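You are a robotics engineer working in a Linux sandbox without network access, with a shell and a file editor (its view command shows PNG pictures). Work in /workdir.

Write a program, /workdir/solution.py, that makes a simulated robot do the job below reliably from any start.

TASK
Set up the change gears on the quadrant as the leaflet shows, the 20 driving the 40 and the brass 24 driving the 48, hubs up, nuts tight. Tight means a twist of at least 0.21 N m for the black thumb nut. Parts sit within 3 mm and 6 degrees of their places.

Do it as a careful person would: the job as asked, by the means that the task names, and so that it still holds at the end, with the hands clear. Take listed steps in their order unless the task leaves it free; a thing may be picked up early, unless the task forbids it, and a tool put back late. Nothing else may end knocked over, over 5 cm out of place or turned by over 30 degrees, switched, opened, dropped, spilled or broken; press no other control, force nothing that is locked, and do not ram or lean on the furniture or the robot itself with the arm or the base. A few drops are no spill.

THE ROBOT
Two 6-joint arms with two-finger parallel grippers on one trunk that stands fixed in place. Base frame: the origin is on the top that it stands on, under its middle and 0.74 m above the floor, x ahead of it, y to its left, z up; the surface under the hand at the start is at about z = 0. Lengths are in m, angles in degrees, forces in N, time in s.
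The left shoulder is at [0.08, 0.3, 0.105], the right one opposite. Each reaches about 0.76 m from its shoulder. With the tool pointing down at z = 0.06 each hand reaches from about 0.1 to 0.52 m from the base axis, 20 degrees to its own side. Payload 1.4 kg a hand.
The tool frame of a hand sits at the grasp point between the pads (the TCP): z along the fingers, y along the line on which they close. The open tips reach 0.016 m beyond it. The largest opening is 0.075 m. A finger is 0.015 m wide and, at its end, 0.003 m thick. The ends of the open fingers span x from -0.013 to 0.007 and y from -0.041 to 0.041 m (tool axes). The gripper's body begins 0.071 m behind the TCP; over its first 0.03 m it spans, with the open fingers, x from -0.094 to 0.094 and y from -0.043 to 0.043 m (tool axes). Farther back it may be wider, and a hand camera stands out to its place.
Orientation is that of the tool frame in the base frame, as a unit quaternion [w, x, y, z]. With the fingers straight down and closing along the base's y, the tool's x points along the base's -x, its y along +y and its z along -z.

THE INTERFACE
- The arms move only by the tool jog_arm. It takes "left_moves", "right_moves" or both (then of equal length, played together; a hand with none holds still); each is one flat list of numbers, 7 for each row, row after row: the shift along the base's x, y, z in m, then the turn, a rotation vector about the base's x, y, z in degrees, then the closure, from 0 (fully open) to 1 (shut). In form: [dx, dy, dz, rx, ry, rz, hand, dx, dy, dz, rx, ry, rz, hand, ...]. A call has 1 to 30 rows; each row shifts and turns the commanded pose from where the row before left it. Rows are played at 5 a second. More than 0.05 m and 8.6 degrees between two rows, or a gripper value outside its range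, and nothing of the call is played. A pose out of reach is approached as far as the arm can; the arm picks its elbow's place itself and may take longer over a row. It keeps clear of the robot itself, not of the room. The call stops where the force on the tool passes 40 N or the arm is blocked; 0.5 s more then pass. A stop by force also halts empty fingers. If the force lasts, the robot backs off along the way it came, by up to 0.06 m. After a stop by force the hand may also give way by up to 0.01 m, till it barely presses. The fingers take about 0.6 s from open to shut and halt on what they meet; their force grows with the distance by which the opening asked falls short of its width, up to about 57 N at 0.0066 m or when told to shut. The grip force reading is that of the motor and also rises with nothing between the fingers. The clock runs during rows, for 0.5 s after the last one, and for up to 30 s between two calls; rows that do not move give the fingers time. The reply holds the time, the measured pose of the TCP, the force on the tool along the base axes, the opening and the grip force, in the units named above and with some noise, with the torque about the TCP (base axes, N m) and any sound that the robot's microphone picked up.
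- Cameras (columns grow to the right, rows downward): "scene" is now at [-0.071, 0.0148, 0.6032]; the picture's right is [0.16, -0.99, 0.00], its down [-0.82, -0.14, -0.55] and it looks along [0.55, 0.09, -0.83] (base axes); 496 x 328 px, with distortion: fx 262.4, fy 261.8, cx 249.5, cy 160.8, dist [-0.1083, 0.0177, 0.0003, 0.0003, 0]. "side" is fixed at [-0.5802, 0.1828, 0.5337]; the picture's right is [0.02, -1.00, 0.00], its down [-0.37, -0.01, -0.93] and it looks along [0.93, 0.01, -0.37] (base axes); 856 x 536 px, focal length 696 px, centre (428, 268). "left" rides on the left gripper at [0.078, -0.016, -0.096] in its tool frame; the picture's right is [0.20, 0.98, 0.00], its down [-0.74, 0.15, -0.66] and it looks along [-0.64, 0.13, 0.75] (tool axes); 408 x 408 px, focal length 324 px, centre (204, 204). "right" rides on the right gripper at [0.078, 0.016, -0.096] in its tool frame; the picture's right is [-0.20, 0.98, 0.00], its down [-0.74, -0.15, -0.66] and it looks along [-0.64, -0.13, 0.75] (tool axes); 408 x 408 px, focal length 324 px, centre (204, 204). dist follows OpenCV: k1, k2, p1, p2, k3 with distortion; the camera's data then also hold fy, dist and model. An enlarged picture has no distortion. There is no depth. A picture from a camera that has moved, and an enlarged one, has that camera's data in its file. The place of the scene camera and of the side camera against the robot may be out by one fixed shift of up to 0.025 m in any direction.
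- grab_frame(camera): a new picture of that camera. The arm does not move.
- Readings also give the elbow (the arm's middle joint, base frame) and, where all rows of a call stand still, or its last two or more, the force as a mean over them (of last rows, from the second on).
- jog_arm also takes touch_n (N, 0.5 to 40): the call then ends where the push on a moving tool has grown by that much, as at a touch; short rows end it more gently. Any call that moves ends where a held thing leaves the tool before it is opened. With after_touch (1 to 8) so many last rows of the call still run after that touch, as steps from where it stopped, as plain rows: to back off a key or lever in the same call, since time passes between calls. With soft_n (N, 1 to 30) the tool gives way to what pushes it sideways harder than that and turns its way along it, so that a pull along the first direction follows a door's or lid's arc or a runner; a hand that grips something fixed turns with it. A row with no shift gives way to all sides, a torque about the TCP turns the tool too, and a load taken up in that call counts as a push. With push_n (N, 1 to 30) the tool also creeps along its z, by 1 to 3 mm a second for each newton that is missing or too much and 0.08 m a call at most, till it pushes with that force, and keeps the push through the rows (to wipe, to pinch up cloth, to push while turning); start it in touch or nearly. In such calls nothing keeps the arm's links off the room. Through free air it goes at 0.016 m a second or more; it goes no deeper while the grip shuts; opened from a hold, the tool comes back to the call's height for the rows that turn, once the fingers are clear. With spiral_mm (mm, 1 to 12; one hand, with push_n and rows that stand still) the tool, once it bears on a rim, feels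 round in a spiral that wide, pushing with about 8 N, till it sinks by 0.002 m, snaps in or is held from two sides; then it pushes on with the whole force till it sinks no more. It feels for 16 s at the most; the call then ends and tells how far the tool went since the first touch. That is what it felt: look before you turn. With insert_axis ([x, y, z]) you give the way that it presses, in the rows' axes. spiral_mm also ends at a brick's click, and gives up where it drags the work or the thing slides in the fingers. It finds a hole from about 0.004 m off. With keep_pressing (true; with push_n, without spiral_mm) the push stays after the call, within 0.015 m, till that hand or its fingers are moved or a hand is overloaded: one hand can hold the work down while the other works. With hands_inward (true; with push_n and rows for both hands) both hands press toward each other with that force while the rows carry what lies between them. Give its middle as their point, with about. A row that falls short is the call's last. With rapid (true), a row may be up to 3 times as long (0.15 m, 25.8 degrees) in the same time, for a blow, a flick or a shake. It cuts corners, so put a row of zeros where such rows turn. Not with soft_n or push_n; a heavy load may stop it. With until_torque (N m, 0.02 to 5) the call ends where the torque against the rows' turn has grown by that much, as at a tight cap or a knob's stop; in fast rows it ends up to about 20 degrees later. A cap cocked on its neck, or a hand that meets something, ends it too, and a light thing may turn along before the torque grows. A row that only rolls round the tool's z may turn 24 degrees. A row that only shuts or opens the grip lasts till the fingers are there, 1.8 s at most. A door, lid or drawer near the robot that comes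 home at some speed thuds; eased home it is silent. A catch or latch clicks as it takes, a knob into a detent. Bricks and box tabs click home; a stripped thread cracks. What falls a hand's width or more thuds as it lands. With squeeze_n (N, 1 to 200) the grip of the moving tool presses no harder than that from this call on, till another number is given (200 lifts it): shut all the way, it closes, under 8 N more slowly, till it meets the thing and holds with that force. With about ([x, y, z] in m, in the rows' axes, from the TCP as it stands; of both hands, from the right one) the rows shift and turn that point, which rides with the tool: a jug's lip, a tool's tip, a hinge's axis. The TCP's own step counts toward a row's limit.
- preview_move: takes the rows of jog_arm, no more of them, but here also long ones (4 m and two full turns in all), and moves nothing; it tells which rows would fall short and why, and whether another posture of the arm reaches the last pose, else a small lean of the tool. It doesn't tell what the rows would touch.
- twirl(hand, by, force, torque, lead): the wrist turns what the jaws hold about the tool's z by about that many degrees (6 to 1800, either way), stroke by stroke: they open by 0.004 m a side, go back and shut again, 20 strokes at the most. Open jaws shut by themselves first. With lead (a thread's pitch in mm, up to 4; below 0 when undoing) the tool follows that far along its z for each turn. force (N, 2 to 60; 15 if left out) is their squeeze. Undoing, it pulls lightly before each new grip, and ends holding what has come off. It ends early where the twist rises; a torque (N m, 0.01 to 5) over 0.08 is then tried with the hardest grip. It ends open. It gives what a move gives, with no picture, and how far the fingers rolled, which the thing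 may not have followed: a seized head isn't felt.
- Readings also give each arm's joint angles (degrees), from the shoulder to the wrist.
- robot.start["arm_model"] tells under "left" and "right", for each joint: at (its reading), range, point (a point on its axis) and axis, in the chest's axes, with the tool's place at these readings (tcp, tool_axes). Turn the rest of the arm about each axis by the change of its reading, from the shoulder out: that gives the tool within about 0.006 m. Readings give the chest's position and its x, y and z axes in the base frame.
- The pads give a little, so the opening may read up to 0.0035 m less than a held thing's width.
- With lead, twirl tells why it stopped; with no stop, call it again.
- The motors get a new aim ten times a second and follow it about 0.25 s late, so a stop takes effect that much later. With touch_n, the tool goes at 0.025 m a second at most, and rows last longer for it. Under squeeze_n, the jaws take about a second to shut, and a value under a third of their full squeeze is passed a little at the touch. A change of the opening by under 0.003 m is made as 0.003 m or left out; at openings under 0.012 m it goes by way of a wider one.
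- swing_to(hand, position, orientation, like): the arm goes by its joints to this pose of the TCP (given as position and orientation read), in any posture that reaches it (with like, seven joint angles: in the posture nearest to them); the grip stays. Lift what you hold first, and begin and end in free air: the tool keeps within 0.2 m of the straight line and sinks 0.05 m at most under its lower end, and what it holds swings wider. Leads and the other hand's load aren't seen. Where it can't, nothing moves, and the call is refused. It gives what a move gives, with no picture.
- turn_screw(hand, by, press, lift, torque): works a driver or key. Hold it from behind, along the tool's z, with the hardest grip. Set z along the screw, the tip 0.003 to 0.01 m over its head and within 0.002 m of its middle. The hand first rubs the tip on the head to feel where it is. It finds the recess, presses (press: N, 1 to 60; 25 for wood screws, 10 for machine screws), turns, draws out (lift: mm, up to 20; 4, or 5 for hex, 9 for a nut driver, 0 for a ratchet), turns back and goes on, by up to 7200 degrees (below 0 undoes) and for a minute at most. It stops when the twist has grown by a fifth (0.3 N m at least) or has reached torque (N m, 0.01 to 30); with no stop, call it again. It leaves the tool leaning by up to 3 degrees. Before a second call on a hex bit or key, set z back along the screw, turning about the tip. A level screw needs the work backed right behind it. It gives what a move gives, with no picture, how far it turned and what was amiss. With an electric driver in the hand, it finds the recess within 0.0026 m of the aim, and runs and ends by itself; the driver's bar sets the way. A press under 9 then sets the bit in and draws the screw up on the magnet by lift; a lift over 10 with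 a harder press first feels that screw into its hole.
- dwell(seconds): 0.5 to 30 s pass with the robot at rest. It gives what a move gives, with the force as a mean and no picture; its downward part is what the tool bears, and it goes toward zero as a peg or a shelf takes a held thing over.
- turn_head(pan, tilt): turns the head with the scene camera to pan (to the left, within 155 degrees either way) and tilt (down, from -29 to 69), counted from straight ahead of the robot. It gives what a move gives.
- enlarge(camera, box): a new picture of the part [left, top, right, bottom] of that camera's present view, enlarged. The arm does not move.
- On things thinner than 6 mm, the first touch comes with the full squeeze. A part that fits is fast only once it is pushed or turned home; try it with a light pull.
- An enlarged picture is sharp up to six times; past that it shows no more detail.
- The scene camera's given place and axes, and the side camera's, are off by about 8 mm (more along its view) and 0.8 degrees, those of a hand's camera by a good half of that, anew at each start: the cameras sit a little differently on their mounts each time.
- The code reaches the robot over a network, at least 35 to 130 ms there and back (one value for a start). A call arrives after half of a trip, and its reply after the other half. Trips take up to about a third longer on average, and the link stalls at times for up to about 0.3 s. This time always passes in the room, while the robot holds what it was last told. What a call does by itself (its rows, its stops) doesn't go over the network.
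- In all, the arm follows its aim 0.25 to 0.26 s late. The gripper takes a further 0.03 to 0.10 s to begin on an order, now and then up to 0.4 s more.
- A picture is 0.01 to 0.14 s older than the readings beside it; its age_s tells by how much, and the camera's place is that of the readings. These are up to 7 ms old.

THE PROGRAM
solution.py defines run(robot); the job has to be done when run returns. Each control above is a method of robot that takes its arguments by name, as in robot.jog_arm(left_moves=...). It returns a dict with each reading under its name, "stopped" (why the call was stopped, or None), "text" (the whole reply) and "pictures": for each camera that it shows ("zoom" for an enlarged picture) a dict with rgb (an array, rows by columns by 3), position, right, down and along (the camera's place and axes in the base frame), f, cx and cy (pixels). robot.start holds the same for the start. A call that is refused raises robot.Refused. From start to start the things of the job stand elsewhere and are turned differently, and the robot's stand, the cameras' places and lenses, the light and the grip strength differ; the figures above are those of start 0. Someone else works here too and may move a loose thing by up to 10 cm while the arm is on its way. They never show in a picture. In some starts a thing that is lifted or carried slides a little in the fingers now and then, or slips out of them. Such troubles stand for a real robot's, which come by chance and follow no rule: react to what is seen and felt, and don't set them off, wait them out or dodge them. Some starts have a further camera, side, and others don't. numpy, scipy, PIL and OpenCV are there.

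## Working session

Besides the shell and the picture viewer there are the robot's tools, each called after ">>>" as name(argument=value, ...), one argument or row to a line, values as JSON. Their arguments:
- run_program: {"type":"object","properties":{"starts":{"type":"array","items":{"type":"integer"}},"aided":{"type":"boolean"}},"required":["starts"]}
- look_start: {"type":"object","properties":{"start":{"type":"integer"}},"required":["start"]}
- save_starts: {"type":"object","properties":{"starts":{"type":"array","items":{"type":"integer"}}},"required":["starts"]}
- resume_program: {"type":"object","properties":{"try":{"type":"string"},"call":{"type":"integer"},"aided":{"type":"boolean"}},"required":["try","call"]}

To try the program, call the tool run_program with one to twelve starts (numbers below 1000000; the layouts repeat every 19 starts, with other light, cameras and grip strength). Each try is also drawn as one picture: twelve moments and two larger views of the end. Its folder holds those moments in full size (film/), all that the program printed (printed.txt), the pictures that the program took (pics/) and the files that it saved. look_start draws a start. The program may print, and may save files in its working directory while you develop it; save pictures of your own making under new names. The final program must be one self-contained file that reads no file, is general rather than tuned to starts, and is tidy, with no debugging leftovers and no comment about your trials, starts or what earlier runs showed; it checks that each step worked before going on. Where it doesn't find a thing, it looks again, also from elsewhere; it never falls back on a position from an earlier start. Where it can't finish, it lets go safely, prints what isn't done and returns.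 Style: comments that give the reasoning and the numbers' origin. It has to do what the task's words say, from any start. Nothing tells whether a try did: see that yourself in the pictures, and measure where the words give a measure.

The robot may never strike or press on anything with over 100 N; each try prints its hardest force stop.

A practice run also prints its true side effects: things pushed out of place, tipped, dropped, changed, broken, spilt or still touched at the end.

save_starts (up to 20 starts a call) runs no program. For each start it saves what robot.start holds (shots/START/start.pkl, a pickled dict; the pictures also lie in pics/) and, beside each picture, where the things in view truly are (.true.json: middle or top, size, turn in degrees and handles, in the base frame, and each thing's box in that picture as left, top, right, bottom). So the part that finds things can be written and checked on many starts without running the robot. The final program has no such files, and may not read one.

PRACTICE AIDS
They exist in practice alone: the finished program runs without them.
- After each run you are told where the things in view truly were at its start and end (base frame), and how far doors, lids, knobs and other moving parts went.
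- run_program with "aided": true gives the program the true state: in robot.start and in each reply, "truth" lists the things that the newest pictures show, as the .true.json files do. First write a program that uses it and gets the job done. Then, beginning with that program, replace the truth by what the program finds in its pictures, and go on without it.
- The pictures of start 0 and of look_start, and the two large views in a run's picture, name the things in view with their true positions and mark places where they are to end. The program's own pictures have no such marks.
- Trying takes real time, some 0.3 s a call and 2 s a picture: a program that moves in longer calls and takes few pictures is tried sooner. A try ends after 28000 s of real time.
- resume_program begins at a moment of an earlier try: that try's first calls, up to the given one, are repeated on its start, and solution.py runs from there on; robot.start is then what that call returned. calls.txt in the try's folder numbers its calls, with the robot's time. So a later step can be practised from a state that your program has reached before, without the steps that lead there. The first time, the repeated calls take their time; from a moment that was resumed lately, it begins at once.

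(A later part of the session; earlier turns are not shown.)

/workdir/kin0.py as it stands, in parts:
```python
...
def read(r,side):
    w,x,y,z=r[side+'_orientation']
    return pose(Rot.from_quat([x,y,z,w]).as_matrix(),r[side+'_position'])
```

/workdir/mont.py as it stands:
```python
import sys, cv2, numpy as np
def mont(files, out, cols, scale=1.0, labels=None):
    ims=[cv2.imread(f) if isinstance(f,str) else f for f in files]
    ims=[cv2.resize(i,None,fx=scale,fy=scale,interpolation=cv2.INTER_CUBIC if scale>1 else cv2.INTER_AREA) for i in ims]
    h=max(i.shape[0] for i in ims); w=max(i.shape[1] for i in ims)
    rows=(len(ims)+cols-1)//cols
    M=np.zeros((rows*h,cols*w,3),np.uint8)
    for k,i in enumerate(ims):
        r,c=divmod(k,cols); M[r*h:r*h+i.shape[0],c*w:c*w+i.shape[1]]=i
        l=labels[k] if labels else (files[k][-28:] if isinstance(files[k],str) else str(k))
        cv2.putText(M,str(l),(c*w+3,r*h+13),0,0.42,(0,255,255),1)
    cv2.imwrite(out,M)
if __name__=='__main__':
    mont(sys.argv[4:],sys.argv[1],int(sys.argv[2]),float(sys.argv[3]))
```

```bash
cd /workdir; cat fit0.py; cat q1.py; cat p1.py; cat p2.py
```

```text
# offline fitter with free dimensions (mm units for shapes)
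from kin0 import *
from scipy.optimize import least_squares
class View:
    def __init__(s,p):
        s.rgb=p['rgb']; s.f=p['f']; s.c=np.array([p['cx'],p['cy']])-0.5
        s.T=pose(Rot.from_matrix(np.array([p['right'],p['down'],p['along']]).T).as_matrix(),p['position'])
        s.img=np.sqrt(s.rgb.astype(np.float32)+4); s.g={}
    def px(s,X): return s.c+s.f*X[...,:2]/X[...,2:]
    def blur(s,sig):
        if sig not in s.g: s.g[sig]=cv2.GaussianBlur(s.img,(0,0),sig)
        return s.g[sig]
    def profile(s,u,n,t,sig):
        tg=np.c_[-n[:,1],n[:,0]]; v=0
        for k in (-1.5,0,1.5):
            P=((u+k*tg)[:,None]+n[:,None]*t[None,:,None]).astype(np.float32)
            v=v+cv2.remap(s.blur(sig),P[...,0],P[...,1],cv2.INTER_LINEAR,borderMode=cv2.BORDER_REPLICATE)/3
        return np.linalg.norm(np.gradient(v,t,axis=1),axis=2)
    def edges(s,u,n,w,sig=0.7):
        t=np.arange(-w-1,w+1.01,0.5); g=s.profile(u,n,t,sig)
        pk=np.zeros_like(g); pk[:,1:-1]=g[:,1:-1]*((g[:,1:-1]>=g[:,2:])&(g[:,1:-1]>g[:,:-2]))
        sc=np.minimum(pk,0.6)*np.exp(-0.5*(t/(0.7*w))**2); i=np.clip(sc.argmax(1),1,len(t)-2); k=np.arange(len(u))
        a,b,c=g[k,i-1],g[k,i],g[k,i+1]; d=t[i]+0.25*(a-c)/np.minimum(a-2*b+c,-1e-6)
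        return d,np.clip((pk[k,i]-0.08)/0.3,0,1)
def inside(prof,r,z):
    prof=np.asarray(prof,float); out=np.zeros(r.shape,bool)
    for (r0,z0),(r1,z1) in zip(prof,np.roll(prof,-1,0)):
        if z0!=z1: out^=((z0>z)!=(z1>z))&(r<r0+(z-z0)*(r1-r0)/(z1-z0))
    return out
STEP=np.r_[np.arange(0.8,6,0.6),np.arange(6,60,1.5)]
def hidden(P,eye,solids):
    d=eye-P; d/=np.linalg.norm(d,axis=1)[:,None]; X=P[:,None]+d[:,None]*STEP[None,:,None]; h=np.zeros(len(P),bool)
    for prof,c in solids:
        h|=inside(prof,np.hypot(X[...,0]-c[0],X[...,1]-c[1])+0.03,X[...,2]-c[2]).any(1)
    return h
def ring(r,z,c,n=48):
    a=np.arange(n)*2*np.pi/n
    return np.c_[r*np.cos(a),r*np.sin(a),z+0*a]+c,np.c_[-np.sin(a),np.cos(a),0*a]
def wall(r,z0,z1,c,eye,n=12):
    e=eye[:2]-c[:2]; a0=np.arctan2(e[1],e[0]); b=np.arccos(min(1,r/np.linalg.norm(e))); z=np.linspace(z0,z1,n)
    P=np.vstack([np.c_[r*np.cos(a0+s*b)+0*z,r*np.sin(a0+s*b)+0*z,z] for s in (-1,1)])+c
    return P,np.tile([0,0,1.],(len(P),1))
def move(T,x): return T@pose(rotv(np.radians(x[3:6])),x[:3])
def project(v,T,P,D):
    X=P@T[:3,:3].T+T[:3,3]; u=v.px(X); t=v.px(X+0.01*D@T[:3,:3].T)-u; t/=np.linalg.norm(t,axis=1)[:,None]
    return u,np.c_[t[:,1],-t[:,0]]
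def bundle(views,Ts,model,dims,free,ws,fixpose=(),masks=None,prior=None):
    """Ts: object->camera (mm). model(dims,eye,k)->P,D,solids"""
    dims=dict(dims); Ts=[T.copy() for T in Ts]
    for w in ws:
        nf=len(free); H=np.zeros((nf+6*len(views),)*2); g=np.zeros(len(H)); st=[]
        for k,(v,T) in enumerate(zip(views,Ts)):
            eye=inv(T)[:3,3]; P,D,sol=model(dims,eye,k); u,n=project(v,T,P,D)
            ok=~hidden(P,eye,sol)&(u>3).all(1)&(u<np.array(v.rgb.shape[1::-1])-4).all(1)
            if masks: ok[ok]&=~masks[k][u[ok,1].astype(int),u[ok,0].astype(int)]
            d,wt=v.edges(u[ok],n[ok],w,0.7 if w<5 else 1.3); wt=wt/(1+(d/(0.3*w))**2)**2
            Jm=np.zeros((ok.sum(),len(H)))
            for j,nm in enumerate(free):
                d2=dict(dims); d2[nm]+=0.01; Jm[:,j]=((project(v,T,*model(d2,eye,k)[:2])[0]-u)*n).sum(1)[ok]/0.01
            for j in range(6):
                if j in fixpose: continue
                x=np.zeros(6); x[j]=0.01; Jm[:,nf+6*k+j]=((project(v,move(T,x),P,D)[0]-u)*n).sum(1)[ok]/0.01
            H+=Jm.T@(Jm*wt[:,None]); g+=Jm.T@(wt*d); st.append((np.sqrt((wt*d*d).sum()/wt.sum()),wt.mean()))
        x=np.linalg.solve(H+np.eye(len(H))*(0.5 if w>4 else 0.05),g)
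        for j,nm in enumerate(free): dims[nm]+=x[j]
        Ts=[move(T,x[nf+6*k:nf+6*k+6]) for k,T in enumerate(Ts)]
    return Ts,dims,np.array(st)
def draw(v,T,model,dims,k=0,sc=1):
    im=cv2.resize(np.ascontiguousarray(v.rgb[:,:,::-1]),None,fx=sc,fy=sc,interpolation=cv2.INTER_CUBIC); eye=inv(T)[:3,3]; P,D,sol=model(dims,eye,k); u,n=project(v,T,P,D)
    for p in ((u[~hidden(P,eye,sol)]+0.5)*sc-0.5): cv2.circle(im,tuple((p*16).astype(int)),8,(255,255,0),-1,cv2.LINE_AA,4)
    return im
def mm(T): T=T.copy(); T[:3,3]*=1000; return T
from fit0 import *
from mont import mont
def qmodel(d,eye,k):
    cs=[np.array([d['ab'],0,0]),np.zeros(3),np.array([d['cx'],d['cy'],0])]
    P=[];sol=[]
    for c in cs:
        P+=[ring(d['rc'],d['zc'],c),ring(d['rc'],d['zb'],c),wall(d['rs'],2,d['zs']-2,c,eye,16),wall(d['rt'],d['zs']+4,d['zt']-2,c,eye,6),ring(d['rs']+0.1,0,c,16),ring(d['rtt'],d['zt'],c,16),ring(d['rs'],d['zs'],c,20)]
        sol.append(([(0,-4),(d['rc'],-4),(d['rc'],d['zc']),(d['rs'],d['zc']),(d['rs'],d['zs']),(d['rt'],d['zs']),(d['rt'],d['zt']-1),(d['rtt'],d['zt']),(0,d['zt'])],c))
    return np.vstack([p[0] for p in P]),np.vstack([p[1] for p in P]),sol
def fingermask():
    m=np.zeros((408,408),np.uint8)
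    cv2.fillPoly(m,[np.array([(0,250),(75,185),(100,190),(55,408),(0,408)]),np.array([(320,228),(365,235),(408,300),(408,408),(290,408)])],1); return m>0
def init(v,guess):
    # collars: bright grey blobs; search the shift of the projected model that gives most edge
    best=None; T0=inv(mm(v.T))@guess
    P,D,sol=qmodel(D0,inv(T0)[:3,3],0); ok=~hidden(P,inv(T0)[:3,3],sol); u,n=project(v,T0,P[ok],D[ok])
    I=v.blur(2.0).mean(2); gx=cv2.Sobel(I,cv2.CV_32F,1,0); gy=cv2.Sobel(I,cv2.CV_32F,0,1)
    for dx in range(-30,31,2):
        for dy in range(-30,31,2):
            w=np.clip((u+[dx,dy]).astype(int),0,407); s=np.minimum(np.abs(gx[w[:,1],w[:,0]]*n[:,0]+gy[w[:,1],w[:,0]]*n[:,1]),3).sum()
            if best is None or s>best[0]: best=(s,dx,dy)
    return pose(rotv([-best[2]/v.f,best[1]/v.f,0]),[0,0,0])@T0
D0=dict(ab=60,cx=-64,cy=-32,rc=14,zc=-0.3,zb=-3,rs=6,zs=45,rt=4,zt=62,rtt=3)
if __name__=='__main__':
    st,log=pickle.load(open('runs/006_start0/log.pkl','rb'))
    V=[View(l['pic']) for l in log[:22]]
    G=pose(rotv([0,0,np.radians(30)]),[362.5,168.5,38])
    Ts=[init(v,G) for v in V]; M=[fingermask()]*22
    Ts,d,s=bundle(V,Ts,qmodel,D0,[],[10,8,6,5],masks=M)
    Ts,d,s=bundle(V,Ts,qmodel,D0,[k for k in D0 if k not in('ab',)],[5,4,4,3,3,2,2,2,1.5,1.5],masks=M)
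    print({k:round(v,2) for k,v in d.items()}, np.hypot(d['cx'],d['cy']),np.degrees(np.arctan2(d['cy'],d['cx']))); print(s.T.round(2))
    for v,T in zip(V,Ts):
        W=mm(v.T)@T; print(W[:3,3].round(1),np.degrees(logr(W[:3,:3])).round(2))
    mont([draw(V[i],Ts[i],qmodel,d,sc=2) for i in (0,3,8,9)],'my/m1.png',2)
    pickle.dump((Ts,d),open('my/q0.pkl','wb'))
from fit0 import *
from mont import mont
O=np.zeros(3)
def seg(a,b,n=6):
    a=np.array(a,float);b=np.array(b,float); t=np.linspace(.1,.9,n)[:,None]; return a+(b-a)*t,np.tile(b-a,(n,1))
def cat(P,sol): return np.vstack([p[0] for p in P]),np.vstack([p[1] for p in P]),sol
def bush(d,eye,k):
    P=[ring(13,d['zf'],O),ring(13,d['zf0'],O),ring(d['ro']+0.05,d['zf1'],O,32),wall(d['ro'],6,41,O,eye,20),ring(d['ro'],d['zo'],O),ring(d['ro2'],44,O),ring(d['ri2'],44,O),ring(d['ri'],d['zi'],O)]
    return cat(P,[([(d['ri'],0),(13,0),(13,d['zf']),(d['ro'],d['zf']),(d['ro'],d['zo']),(d['ro2'],44),(d['ri2'],44),(d['ri'],d['zi'])],O)])
def spacer(d,eye,k):
    P=[ring(16,d['z0'],O),wall(16,2,18,O,eye,14),ring(16,d['zo'],O),ring(d['ro2'],20,O),ring(d['ri2'],20,O),ring(d['ri'],d['zi'],O),ring(d['ri'],d['zi0'],O)]
    return cat(P,[([(d['ri'],d['zi0']),(16,d['z0']),(16,d['zo']),(d['ro2'],20),(d['ri2'],20),(d['ri'],d['zi'])],O)])
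def washer(d,eye,k):
    P=[ring(14,d['z0'],O),ring(14,d['zo'],O),ring(d['ro2'],5,O),ring(d['ri2'],5,O),ring(d['ri'],d['zi'],O)]
    return cat(P,[([(d['ri'],0),(14,d['z0']),(14,d['zo']),(d['ro2'],5),(d['ri2'],5),(d['ri'],d['zi'])],O)])
def nut(d,eye,k):
    P=[ring(14,d['z0'],O),wall(14,8,16,O,eye,8),ring(14,d['zo'],O),ring(d['ro2'],18,O),ring(d['ri2'],18,O),ring(d['ri'],d['zi'],O)]
    return cat(P,[([(d['ri'],0),(14,d['z0']),(14,d['zo']),(d['ro2'],18),(d['ri2'],18),(d['ri'],d['zi'])],O)])
def gear(N):
  def m(d,eye,k):
    P=[ring(d['rh']+.05,d['zt'],O),wall(d['rh'],13,19,O,eye,5),ring(d['rh'],d['zo'],O),ring(d['ro2'],20,O),ring(d['ri2'],20,O),ring(d['ri'],d['zi'],O)]
    for i in range(N):
        R=rotv([0,0,np.radians(d['ph'])+i*2*np.pi/N])
        for a,b,n in (((N-2.2,d['w0']),(N,d['w1']),1),((N,d['w1']),(N+2,d['w2']),1),((N-2.2,-d['w0']),(N,-d['w1']),1),((N,-d['w1']),(N+2,-d['w2']),1),((d['rtip']+N,-.5),(d['rtip']+N,.5),1)):
            a=np.r_[a,d['zt']];b=np.r_[b,d['zt']]; P.append(((R@(a+b)/2)[None],(R@(b-a))[None]))
        R=rotv([0,0,np.radians(d['ph'])+(i+.5)*2*np.pi/N]); P.append(((R@[N+d['root'],0,d['zt']])[None],(R@[0,1,0])[None]))
    for s in (-1,1): P.append(seg([10.5,s*d['kw'],20],[d['kr'],s*d['kw'],20],4))
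    P.append(seg([d['kr'],-d['kw'],20],[d['kr'],d['kw'],20],6))
    return cat(P,[([(d['ri'],0),(N-2.5,0),(N-2.5,d['zt']),(d['rh'],d['zt']),(d['rh'],d['zo']),(d['ro2'],20),(d['ri2'],20),(d['ri'],d['zi'])],O)])
  return m
G=dict(rh=15,zt=12,zo=19.5,ro2=14.5,ri2=10.3,ri=9.2,zi=19,ph=0,w0=1.8,w1=1.45,w2=.65,rtip=2,root=-2.5,kw=3.2,kr=13)
MOD={'keyed bush':(bush,dict(zf=3.5,zf0=.5,zf1=4,ro=9,zo=43,ro2=8,ri2=7,ri=6.2,zi=43.2)),'red gear spacer':(spacer,dict(z0=.5,zo=19.5,ro2=15.5,ri2=10.3,ri=9.2,zi=19,zi0=1)),
'gear washer':(washer,dict(z0=.5,zo=4.5,ro2=13.5,ri2=5.2,ri=4.3,zi=4.2)),'black thumb nut':(nut,dict(z0=6,zo=17,ro2=13,ri2=5,ri=4,zi=17)),
'forty tooth gear':(gear(40),G),'forty-eight tooth gear':(gear(48),G),'twenty-four tooth gear':(gear(24),G),'twenty tooth gear':(gear(20),G)}
CAL={'006_start0':([-3.8,-2.4,4.9],[.04,-.21,-.11],[0,-.14,-.1,-2.58,1.29,.74]),'006_start6':([-3.4,2.6,3.7],[.23,.1,.12],[0,-.54,.66,1.84,1.57,1.16])}
def shift(v,T0,model,d,R=60,yaws=(0,)):
    best=None
    I=v.blur(1.0); gx=cv2.Sobel(I,cv2.CV_32F,1,0)/8; gy=cv2.Sobel(I,cv2.CV_32F,0,1)/8
    G=[np.linalg.norm(gx*np.cos(a)+gy*np.sin(a),axis=2) for a in np.arange(12)*np.pi/12]
    G=[np.maximum(G[k]-G[(k+6)%12],0) for k in range(12)]; G=[np.pad(cv2.GaussianBlur(g/(g+0.1),(0,0),1.0),200) for g in G]
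    for s in np.arange(0.95,1.051,0.01):
      for yw in yaws:
        T=move(T0,[0,0,0,0,0,yw]); T[:3,3]*=s; eye=inv(T)[:3,3]; P,D,sol=model(d,eye,0); ok=~hidden(P,eye,sol); u,n=project(v,T,P[ok],D[ok])
        k=np.round(np.arctan2(n[:,1],n[:,0])/np.pi*12).astype(int)%12; u=np.clip(np.round(u).astype(int),-100,500)+200
        sc=sum(G[i][y-R:y+R+1,x-R:x+R+1] for i,(x,y) in zip(k,u))/len(u)
        if best is None or sc.max()>best[0]: y,x=np.unravel_index(sc.argmax(),sc.shape); best=(sc.max(),x-R,y-R,T)
    T=best[3].copy(); T[:2,3]+=np.array(best[1:3])/v.f*T[2,3]; return T
if __name__=='__main__':
  ims=[]
  for name,(model,d0) in MOD.items():
    V=[];Ts=[];Ws=[]
    for run,(xt,xr,dq) in CAL.items():
        st,log=pickle.load(open(f'runs/{run}/log.pkl','rb')); c=Chain(st,'left')
        things=[t for t in st['truth'] if t['name']!='peg strip']
        for t,l in zip(things,log[23::2]):
            if t['name']!=name or (run=='006_start0' and name=='twenty tooth gear'): continue
            v=View(l['pic']); q=c.ik(read(l['r'],'left'),np.radians(l['r']['left_joint angles'])[J])[0]
            C=mm(c.fk(q+np.radians(dq))@inv(c.fk(q))@v.T@pose(rotv(np.radians(xr)),np.array(xt)/1e3))
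            W=pose(rotv([0,0,np.radians(t['yaw'])]),[t['centre'][0]*1e3,t['centre'][1]*1e3,t['foot_top_z'][0]*1e3])
            C[:3,3]-={'006_start0':[13,0,7],'006_start6':[-7.5,2,9]}[run]
            V.append(v); Ts.append(shift(v,inv(C)@W,model,d0,90)); Ws.append((C,W))
    Ts,d,s=bundle(V,Ts,model,d0,[],[4,4,3],fixpose=(3,4) if 'tooth' in name else (3,4,5))
    Ts,d,s=bundle(V,Ts,model,d0,[k for k in d0 if k not in ('rtip','ph')],[4,4,3,3,3,2.5,2,2,2],fixpose=(3,4) if 'tooth' in name else (3,4,5))
    print(name,{k:round(float(x),2) for k,x in d.items()},s[:,1].round(2))
    for (C,W),T in zip(Ws,Ts): print('   ',((C@T)[:3,3]-W[:3,3]).round(1),np.degrees(logr((inv(W)@C@T)[:3,:3])).round(1)[2],end='')
    print()
    ims.append(draw(V[0],Ts[0],model,d,sc=1.3))
  mont(ims,'my/m1.png',3)
from p1 import *
import sys
def bush2(d,eye,k):
    P=[ring(13,d['zf'],O),ring(d['rf'],d['zf1'],O),ring(13,d['zf0'],O),ring(d['ro']+0.05,d['zf1'],O,32),wall(d['ro'],6,41,O,eye,20),ring(d['ro'],d['zo'],O),ring(d['ro2'],44,O),ring(d['ri2'],44,O),ring(d['ri'],d['zi'],O)]
    if eye[0]>0.3*abs(eye[1]):
      for s in (-1,1):
        P+=[seg([d['kr'],s*d['kw'],5],[d['kr'],s*d['kw'],37],14),seg([d['kr'],s*d['kw'],d['kz']],[9,s*d['kw'],d['kz2']],4)]
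      P+=[seg([d['kr'],-2,d['kz']],[d['kr'],2,d['kz']],6),seg([9.05,-2,d['kz2']],[9.05,2,d['kz2']],6)]
    return cat(P,[([(d['ri'],0),(13,0),(13,d['zf']),(d['ro'],d['zf']),(d['ro'],d['zo']),(d['ro2'],44),(d['ri2'],44),(d['ri'],d['zi'])],O)])
def nut2(d,eye,k):
    P=[ring(d['ro'],d['z0'],O),wall(d['rw'],8,16,O,eye,8),ring(d['ro'],d['zo'],O),ring(d['ro2'],18,O),ring(d['ri2'],18,O),ring(d['ri'],d['zi'],O),ring(d['ri'],d['zi0'],O)]
    return cat(P,[([(d['ri'],d['zi0']),(9,1),(9,d['z0']),(d['ro'],d['z0']),(d['ro'],d['zo']),(d['ro2'],18),(d['ri2'],18),(d['ri'],d['zi'])],O)])
def gear2(N):
  def m(d,eye,k):
    P=[ring(d['rh']+.05,d['zt'],O),wall(d['rh'],13,19,O,eye,5),ring(d['rh'],20-d['c'],O),ring(d['rh']-d['c'],20,O),ring(d['ri2'],20,O),ring(d['ri'],d['zi'],O),ring(d['ri'],1,O)]
    for i in range(N):
        R=rotv([0,0,i*2*np.pi/N]); zt=d['ztt']
        for a,b in (((N-2.2,d['w0']),(N,d['w1'])),((N,d['w1']),(N+2,d['w2'])),((N-2.2,-d['w0']),(N,-d['w1'])),((N,-d['w1']),(N+2,-d['w2'])),((d['rtip']+N,-.5),(d['rtip']+N,.5))):
            a=np.r_[a,zt];b=np.r_[b,zt]; P.append(((R@(a+b)/2)[None],(R@(b-a))[None]))
        R=rotv([0,0,(i+.5)*2*np.pi/N]); P.append(((R@[N+d['root'],0,zt])[None],(R@[0,1,0])[None]))
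    for s in (-1,1): P+=[seg([10,s*d['kw'],20],[d['kr'],s*d['kw'],20],4),seg([9.3,s*(d['kw']-1),19],[d['kr']-1,s*(d['kw']-1),19],4)]
    P+=[seg([d['kr'],-d['kw'],20],[d['kr'],d['kw'],20],6),seg([d['kr']-1,1-d['kw'],19],[d['kr']-1,d['kw']-1,19],6)]
    return cat(P,[([(d['ri'],1),(N-2.8,0),(N-2.8,d['zt']),(d['rh'],d['zt']),(d['rh'],19.6),(14.6,20),(d['ri2']+2.5,20),(d['ri']+2.5,d['zi']),(d['ri'],d['zi']-.1)],O)])
  return m
G=dict(rh=15,zt=11,ztt=10.8,c=.4,ri2=10.2,ri=9.2,zi=19,w0=1.65,w1=1.25,w2=.6,rtip=1.85,root=-2.55,kw=3.8,kr=13.3)
MOD={'keyed bush':(bush2,dict(zf=3.5,rf=12.5,zf0=.6,zf1=4,ro=9,zo=43.1,ro2=8.2,ri2=7.2,ri=6.2,zi=43,kr=12,kw=2.25,kz=37.5,kz2=40.5)),'red gear spacer':(spacer,dict(z0=.5,zo=19.5,ro2=15.5,ri2=10.25,ri=9.25,zi=19,zi0=1)),
'gear washer':(washer,dict(z0=.4,zo=4.5,ro2=13.6,ri2=5,ri=4.3,zi=4.3)),'black thumb nut':(nut2,dict(z0=6.5,ro=13.7,rw=13.9,zo=17.3,ro2=13,ri2=5.1,ri=4.1,zi=17,zi0=1)),
'forty tooth gear':(gear2(40),G),'forty-eight tooth gear':(gear2(48),G),'twenty-four tooth gear':(gear2(24),G),'twenty tooth gear':(gear2(20),G)}
CAL['007_start6']=CAL['006_start6']
def data():
  out=[]
  for run,(xt,xr,dq) in CAL.items():
    st,log=pickle.load(open(f'runs/{run}/log.pkl','rb')); c=Chain(st,'left')
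    if run[:3]=='006': pairs=[(t,l) for t,l in zip([t for t in st['truth'] if t['name']!='peg strip'],log[23::2]) if not(run=='006_start0' and t['name']=='twenty tooth gear')]
    else: pairs=[(l['thing'],l) for i,l in enumerate(log[:31]) if i not in (10,11,16,17,27,28)]
    for t,l in pairs:
        v=View(l['pic']); q=c.ik(read(l['r'],'left'),np.radians(l['r']['left_joint angles'])[J])[0]
        C=mm(c.fk(q+np.radians(dq))@inv(c.fk(q))@v.T@pose(rotv(np.radians(xr)),np.array(xt)/1e3))
        C[:3,3]-=[13,0,7] if run=='006_start0' else [-7.5,1,9]
        W=pose(rotv([0,0,np.radians(t['yaw'])]),[t['centre'][0]*1e3,t['centre'][1]*1e3,t['foot_top_z'][0]*1e3])
        out.append((t['name'],v,C,W,q,run))
  return out
if __name__=='__main__':
  ims=[]; D=data(); res=[]
  for name,(model,d0) in MOD.items():
    S=[x for x in D if x[0]==name]; V=[x[1] for x in S]; fx=(3,4) if 'tooth' in name or 'bush' in name else (3,4,5)
    Ts=[shift(v,inv(C)@W,model,d0,70) for _,v,C,W,q,r in S]
    Ts,d,s=bundle(V,Ts,model,d0,[],[4,4,3],fixpose=fx)
    free=[k for k in d0 if k not in ('rh','rw')]
    Ts,d,s=bundle(V,Ts,model,d0,free,[3,3,3,2.5,2,2,2,1.5,1.5,1.5],fixpose=fx)
    print(name,{k:round(float(x),2) for k,x in d.items()},s[:,1].round(2))
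    print('   range err',[round(float(np.linalg.norm(T[:3,3])-np.linalg.norm((inv(C)@W)[:3,3])),1) for (_,v,C,W,q,r),T in zip(S,Ts)])
    ims.append(draw(V[-2 if len(V)>2 else -1],Ts[-2 if len(V)>2 else -1],model,d,sc=1.3))
  mont(ims,'my/m1.png',3)
```

View /workdir/start0/pics/000_scene.png

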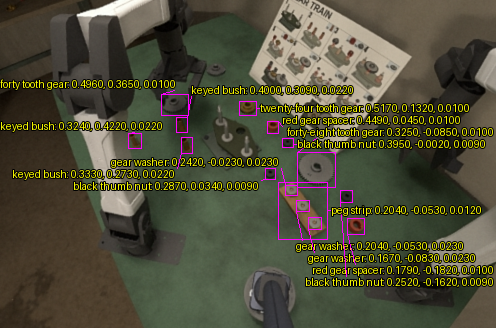

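```bash
cd /workdir; ls shots/0 shots/0/pics; python3 -c "
import json,pickle
for s in (0,):
    st=pickle.load(open(f'shots/{s}/start.pkl','rb')); print(st.keys())
    import glob
    for f in glob.glob(f'shots/{s}/pics/*scene*.true.json'): print(open(f).read()[:2500])
    print({k:(v if k!='rgb' else v.shape) for k,v in st['pictures']['scene'].items()})
    print(st['arm_model']['left'])
"; cat exp_base.py; cat exp2.py; cat f1.py
```

```text
shots/0:
pics
start.pkl

shots/0/pics:
000_left.json
000_left.png
000_left.true.json
000_right.json
000_right.png
000_right.true.json
000_scene.json
000_scene.png
000_scene.true.json
000_side.json
000_side.png
000_side.true.json
dict_keys(['stopped', 'text', 'time_s', 'left_position', 'left_orientation', 'left_ft_force', 'left_wrist_torque', 'left_opening', 'left_finger_force', 'left_joint angles', 'left_elbow', 'right_position', 'right_orientation', 'right_ft_force', 'right_wrist_torque', 'right_opening', 'right_finger_force', 'right_joint angles', 'right_elbow', 'chest position', 'chest axes', 'head pan, tilt', 'pictures', 'arm_model'])
{"time_s": 0.0, "things": [{"name": "keyed bush", "centre": [0.324, 0.422, 0.022], "size": [0.026, 0.026, 0.044], "yaw": -97.0, "tilt": 0, "foot_top_z": [0.0, 0.044], "box": [128, 133, 141, 148]}, {"name": "gear washer", "centre": [0.242, -0.023, 0.023], "size": [0.028, 0.028, 0.005], "yaw": -142.0, "tilt": 0, "foot_top_z": [0.02, 0.025], "box": [285, 185, 297, 195]}, {"name": "keyed bush", "centre": [0.4, 0.309, 0.022], "size": [0.026, 0.026, 0.044], "yaw": 38.0, "tilt": 0, "foot_top_z": [0.0, 0.044], "box": [176, 117, 187, 132]}, {"name": "gear washer", "centre": [0.204, -0.053, 0.023], "size": [0.028, 0.028, 0.005], "yaw": -142.0, "tilt": 0, "foot_top_z": [0.02, 0.025], "box": [296, 200, 309,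 211]}, {"name": "keyed bush", "centre": [0.333, 0.273, 0.022], "size": [0.026, 0.026, 0.044], "yaw": 61.0, "tilt": 0, "foot_top_z": [0.0, 0.044], "box": [181, 137, 192, 153]}, {"name": "gear washer", "centre": [0.167, -0.083, 0.023], "size": [0.028, 0.028, 0.005], "yaw": -142.0, "tilt": 0, "foot_top_z": [0.02, 0.025], "box": [308, 217, 321, 229]}, {"name": "twenty tooth gear", "centre": [0.574, 0.445, 0.01], "size": [0.044, 0.044, 0.02], "yaw": 73.0, "tilt": 0, "foot_top_z": [0.0, 0.02]}, {"name": "forty tooth gear", "centre": [0.496, 0.365, 0.01], "size": [0.084, 0.084, 0.02], "yaw": 119.0, "tilt": 0, "foot_top_z": [0.0, 0.02], "box": [161, 94, 188, 115]}, {"name": "twenty-four tooth gear", "centre": [0.517, 0.132, 0.01], "size": [0.052, 0.052, 0.02], "yaw": 42.0, "tilt": 0, "foot_top_z": [0.0, 0.02], "box": [239, 101, 256, 115]}, {"name": "forty-eight tooth gear", "centre": [0.325, -0.085, 0.01], "size": [0.1, 0.1, 0.02], "yaw": -126.0, "tilt": 0, "foot_top_z": [0.0, 0.02], "box": [297, 152, 335, 187]}, {"name": "red gear spacer", "centre": [0.179, -0.182, 0.01], "size": [0.032, 0.032, 0.02], "yaw": -141.0, "tilt": 0, "foot_top_z": [0.0, 0.02], "box": [347, 218, 364, 234]}, {"name": "red gear spacer", "centre": [0.449, 0.045, 0.01], "size": [0.032, 0.032, 0.02], "yaw": -76.0, "tilt": 0, "foot_top_z": [0.0, 0.02], "box": [267, 121, 278, 133]}, {"name": "black thumb nut", "centre": [0.287, 0.034, 0.009], "size": [0.028, 0.028, 0.018], "yaw": 21.0, "tilt": 0, "foot_top_z": [0.0, 0.018], "box": [265, 168, 275, 179]}, {"name": "black thumb nut", "centre": [0.395, -0.002, 0.009], "size": [0.028, 0.028, 0.018], "yaw": -144.0, "tilt": 0, "foot_top_z": [0.0, 0.018], "box": [282, 138, 293, 147]}, {"name": "black thumb nut", "centre": [0.252, -0.162, 0.009], "size": [0.028,
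{'position': array([-0.071 ,  0.0148,  0.6032]), 'right': array([ 0.1645, -0.9864,  0.    ]), 'down': array([-0.8219, -0.1371, -0.5529]), 'along': array([ 0.5453,  0.0909, -0.8333]), 'f': 262.4, 'cx': 249.5, 'cy': 160.8, 'fy': 261.8, 'dist': array([-0.1083,  0.0177,  0.0003,  0.0003,  0.    ]), 'model': 'radial', 'age_s': 0.104, 'rgb': (328, 496, 3)}
{'at': [0.37, 25.88, 0.0, 74.94, 81.39, 89.81, 0.4], 'range': [[-148.0, 173.0], [-88.0, 118.0], [0.0, 0.0], [2.0, 175.0], [-88.0, 88.0], [2.0, 178.0], [-118.0, 118.0]], 'point': [[0.06, 0.3, -0.0409], [0.08, 0.2998, 0.0], [0.08, 0.2998, 0.0], [0.1953, 0.2991, 0.2375], [0.4472, 0.2975, 0.2505], [0.4838, 0.2973, 0.175], [0.4429, 0.2974, 0.1413]], 'axis': [[0.0, 0.0, -1.0], [0.0065, 1.0, 0.0], [0.0, 0.0, 0.0], [0.0065, 1.0, 0.0], [0.0065, 1.0, 0.0], [0.9992, -0.0065, -0.0387], [0.0387, 0.0031, 0.9992]], 'slides': [False, False, False, False, False, False, False], 'tcp': [0.3939, 0.297, 0.0121], 'tool_axes': [[-0.9993, -0.0005, 0.0387], [-0.0006, 1.0, -0.0031], [-0.0387, -0.0031, -0.9992]]}
class Arm:
    def __init__(s,robot,side):
        s.robot=robot; s.side=side; s.c=Chain(robot.start,side); s.r=robot.start; s.log=[]
        s.base=s.c.pt[0][:2]; s.grip=0; s.cmd=s.T.copy()
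    @property
    def T(s): return read(s.r,s.side)
    @property
    def q(s): return np.radians(s.r[s.side+'_joint angles'])[J]
    def az(s,p): return np.degrees(np.arctan2(p[1]-s.base[1],p[0]-s.base[0]))
    def jog(s,rows,**k):
        for i in range(0,len(rows),30):
            s.r=s.robot.jog_arm(**{s.side+'_moves':[float(v) for row in rows[i:i+30] for v in row]},**k)
            if s.r['stopped']: print('STOP',s.r['stopped']); s.cmd=s.T; break
        return s.r
    def rows(s,Ts):
        out=[]
        for T in Ts:
            out.append([*(T[:3,3]-s.cmd[:3,3]),*np.degrees(logr(T[:3,:3]@s.cmd[:3,:3].T)),s.grip]); s.cmd=T.copy()
        return out
    def line(s,T,step=0.04,**k):
        d=T[:3,3]-s.cmd[:3,3]; w=logr(T[:3,:3]@s.cmd[:3,:3].T); A=s.cmd.copy()
        n=int(max(np.linalg.norm(d)/step,np.degrees(np.linalg.norm(w))/8))+1
        return s.jog(s.rows([pose(rotv(w*t)@A[:3,:3],A[:3,3]+d*t) for t in np.arange(1,n+1)/n]),**k)
    def ok(s,T): return s.c.ik(T,s.q,0.03)[1]
    def pic(s,tag,P=None,rad=None,cam=None):
        cam=cam or s.side
        if P is None: r=s.robot.grab_frame(camera=cam); p=r['pictures'][cam]
        else:
            o=s.T; loc=np.array([0.078,-0.016 if s.side=='left' else 0.016,-0.096]); sg=1 if s.side=='left' else -1
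            Rc=np.array([[.2*sg,.98,0],[-.74,.15*sg,-.66],[-.64,.13*sg,.75]])
            v=Rc@(o[:3,:3].T@(np.array(P)-o[:3,3])-loc); u=204+324*v[:2]/v[2]; h=min(203,max(34,324*rad/v[2])); u=np.clip(u,h,408-h)
            r=s.robot.enlarge(camera=cam,box=[int(u[0]-h),int(u[1]-h),int(u[0]+h),int(u[1]+h)]); p=r['pictures']['zoom']
        s.log.append(dict(tag=tag,pic=p,r={a:b for a,b in s.r.items() if a!='pictures'},truth=r.get('truth')))
        return p
def run(robot):
    a=Arm(robot,'left'); rng=np.random.default_rng(1)
    things=robot.start['truth']; Q=np.array([0.4025,0.199,0.06])
    CAM=np.array([0.078,-0.016,-0.096]); Rc=np.array([[.2,.98,0],[-.74,.15,-.66],[-.64,.13,.75]])
    def clear(T):
        pts=[T[:3,:3]@v+T[:3,3] for v in ([0,.04,.016],[0,-.04,.016],CAM+[.025,0,0],[.09,.04,-.07],[.09,-.04,-.07],[-.09,0,-.07],[0,0,-.07])]
        for p in pts:
            if p[2]<0.065 or (np.hypot(*(p-Q)[:2])<0.12 and p[2]<0.125) or (p[0]*.8-p[1]*.6>.40) or np.hypot(*p[:2])<.12: return False
        return True
    def via(T):
        p=a.T[:3,3].copy(); p[2]=0.18; a.line(tool(p,a.az(p),25))
        p=T[:3,3].copy(); p[2]=0.18; a.line(tool(p,a.az(p),25))
        a.line(T); a.jog([[0]*7]*3)
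    for i in (0,2,3,6,7,8,9,11,14):
        t=things[i]; P=np.array(t['centre'])+[-0.007,0.002,0.003]
        for el in (85,55,22):
            best=None
            for k in range(400):
                T=tool([0,0,0],a.az(P)+rng.uniform(-90,90),rng.uniform(-25,45)); d=rng.uniform(.13,.2)+(0.05 if el<30 else 0)
                v=Rc.T@np.array([rng.uniform(-.2,.2),rng.uniform(-.42,-.1),1]); v/=np.linalg.norm(v)
                T[:3,3]=P-T[:3,:3]@(CAM+d*v); e=np.degrees(np.arcsin(-(T[:3,:3]@v)[2])); c=abs(e-el)+d*40
                if (best is None or c<best[0]) and clear(T) and a.ok(T): best=(c,T,e)
            if best is None: continue
            via(best[1]); print(t['name'],best[2])
            a.pic(t['name'],P,max(t['size'])*0.55+0.008); a.log[-1]['thing']=t
            if 'forty' in t['name']: a.pic(t['name'],P+[0,0,.007],.026); a.log[-1]['thing']=t
    via(tool([0.3,0.42,0.14],20,10))
    for g in (0,0.3,0.5,0.6,0.75,1):
        a.grip=g; a.jog([[0]*6+[g]]*3); a.pic('fingers')
    a.grip=0.6
    for yaw,pitch in ((-90,0),(-45,0),(0,0),(45,0),(90,0)):
        a.line(tool([0.25,0.08,0.14],yaw-45,pitch)); a.jog([[0]*6+[.6]]*2)
        r=robot.enlarge(camera='side',box=[400,130,680,400]); a.log.append(dict(tag='side',pic=r['pictures']['zoom'],r={k:v for k,v in a.r.items() if k!='pictures'}))
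    pickle.dump((robot.start,a.log),open('log.pkl','wb'))
from fit0 import *
from mont import mont
st,log=pickle.load(open('runs/007_start6/log.pkl','rb'))
L=[l for l in log if l['tag']=='fingers']
X=[inv(read(l['r'],'left'))@View(l['pic']).T for l in log[:38]]
print(np.mean([x[:3,3] for x in X],0)*1e3,np.std([x[:3,3] for x in X],0)*1e3)
print(Rot.from_matrix([x[:3,:3] for x in X]).mean().as_matrix().round(5).T)
for s in range(0,19,4):
    d=pickle.load(open(f'shots/{s}/start.pkl','rb'))
    print([(inv(read(d,k))@View(d['pictures'][k]).T)[:3,3].round(4) for k in ('left','right')])
M=pose(Rot.from_matrix([x[:3,:3] for x in X]).mean().as_matrix(),np.mean([x[:3,3] for x in X],0))
C=mm(M@pose(rotv(np.radians([.23,.1,.12])),np.array([-3.4,2.6,3.7])/1e3)); print(C[:3,3])
def warp(l,f,ext):
    v=View(l['pic']); a,b=np.meshgrid(np.arange(*ext[0],.125),np.arange(*ext[1],.125)); P=f(a,b)
    u=v.px((P-C[:3,3])@C[:3,:3]).astype(np.float32)
    im=cv2.remap(v.rgb[:,:,::-1].copy(),u[...,0],u[...,1],cv2.INTER_CUBIC); im=(255*(im/255.)**0.5).astype(np.uint8)
    for k in range(-100,100,10):
        c=(0,0,255) if k==0 else (255,200,0)
        cv2.line(im,(int((k-ext[0][0])*8),0),(int((k-ext[0][0])*8),2000),c,1); cv2.line(im,(0,int((k-ext[1][0])*8)),(2000,int((k-ext[1][0])*8)),c,1)
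    return im
ims=[]
for i in (0,2):
    o=L[i]['r']['left_opening']*500
    ims.append(warp(L[i],lambda a,b:np.stack([a,0*a+o,b],-1),((-45,20),(-60,25))))
ims.append(warp(L[5],lambda a,b:np.stack([0*a+6,a,b],-1),((-35,30),(-60,25))))
mont(ims,'my/m1.png',3)
for run in ('006_start0','006_start6','007_start6'):
    st,log=pickle.load(open(f'runs/{run}/log.pkl','rb')); log=[l for l in log if l['tag']!='side']; c=Chain(st,'left')
    A=np.vstack([np.c_[read(l['r'],'left')[:3,:3],np.eye(3)] for l in log]); b=np.concatenate([l['pic']['position']-np.array(l['r']['left_position']) for l in log])*1e3
    x=np.linalg.lstsq(A,b,rcond=None)[0]; print(run,x.round(2),(A@x-b).reshape(-1,3).std(0).round(2))
    E=np.array([c.fk(np.radians(l['r']['left_joint angles'])[J])[:3,3]-l['r']['left_position'] for l in log])*1e3; print(E.mean(0).round(2),E.std(0).round(2),np.abs(E).max(0))
    x=np.linalg.lstsq(A,E.ravel(),rcond=None)[0]; print('  fk',x.round(2),(A@x-E.ravel()).reshape(-1,3).std(0).round(2))
```

```bash
cd /workdir; cat > lay.py <<'E'
import json,glob,numpy as np,cv2
from mont import mont
def things(s):
    T={}
    for f in glob.glob(f'shots/{s}/pics/*.true.json'):
        for t in json.load(open(f))['things']: T[(t['name'],tuple(t['centre']))]=t
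    return list(T.values())
if __name__=='__main__':
  ims=[]
  for s in range(19):
    im=np.full((400,380,3),255,np.uint8); k=400
    px=lambda x,y:(int((0.6-y)*k),int((0.8-x)*k))
    for r in (0.46,0.55,.69):
        cv2.circle(im,px(.06,.3),int(r*k),(200,200,200),1)
    cv2.circle(im,px(.06,.3),20,(100,100,100),1);cv2.circle(im,px(.06,-.3),20,(100,100,100),1);cv2.circle(im,px(0,0),22,(100,100,100),1)
    for t in things(s):
        n=t['name']; c=t['centre']
        col={'keyed':(0,120,220),'red':(0,0,255),'black':(0,0,0),'gear':(255,100,0),'twenty-four':(0,200,200)}.get(n.split()[0],(130,130,130))
        if n=='peg strip' or t['size'][0]>0.12:
            a=np.radians(t['yaw']); R=np.array([[np.cos(a),-np.sin(a)],[np.sin(a),np.cos(a)]]); q=np.array([[1,1],[1,-1],[-1,-1],[-1,1]])*np.array(t['size'][:2])/2@R.T+c[:2]
            cv2.polylines(im,[np.array([px(*p) for p in q])],True,(60,140,60),1)
        else: cv2.circle(im,px(*c[:2]),int(t['size'][0]/2*k),col,-1)
    cv2.putText(im,str(s),(5,20),0,0.7,(0,0,0),2); ims.append(im)
  mont(ims,'my/m1.png',5)
E
python3 lay.py; python3 -c "
import pickle
from mont import mont
st,log=pickle.load(open('runs/006_start0/log.pkl','rb'))
mont([log[i]['pic']['rgb'][:,:,::-1].copy() for i in (0,3,8,9,22,24,34,36)],'my/m2.png',4)"
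```

```text
(no output)
```

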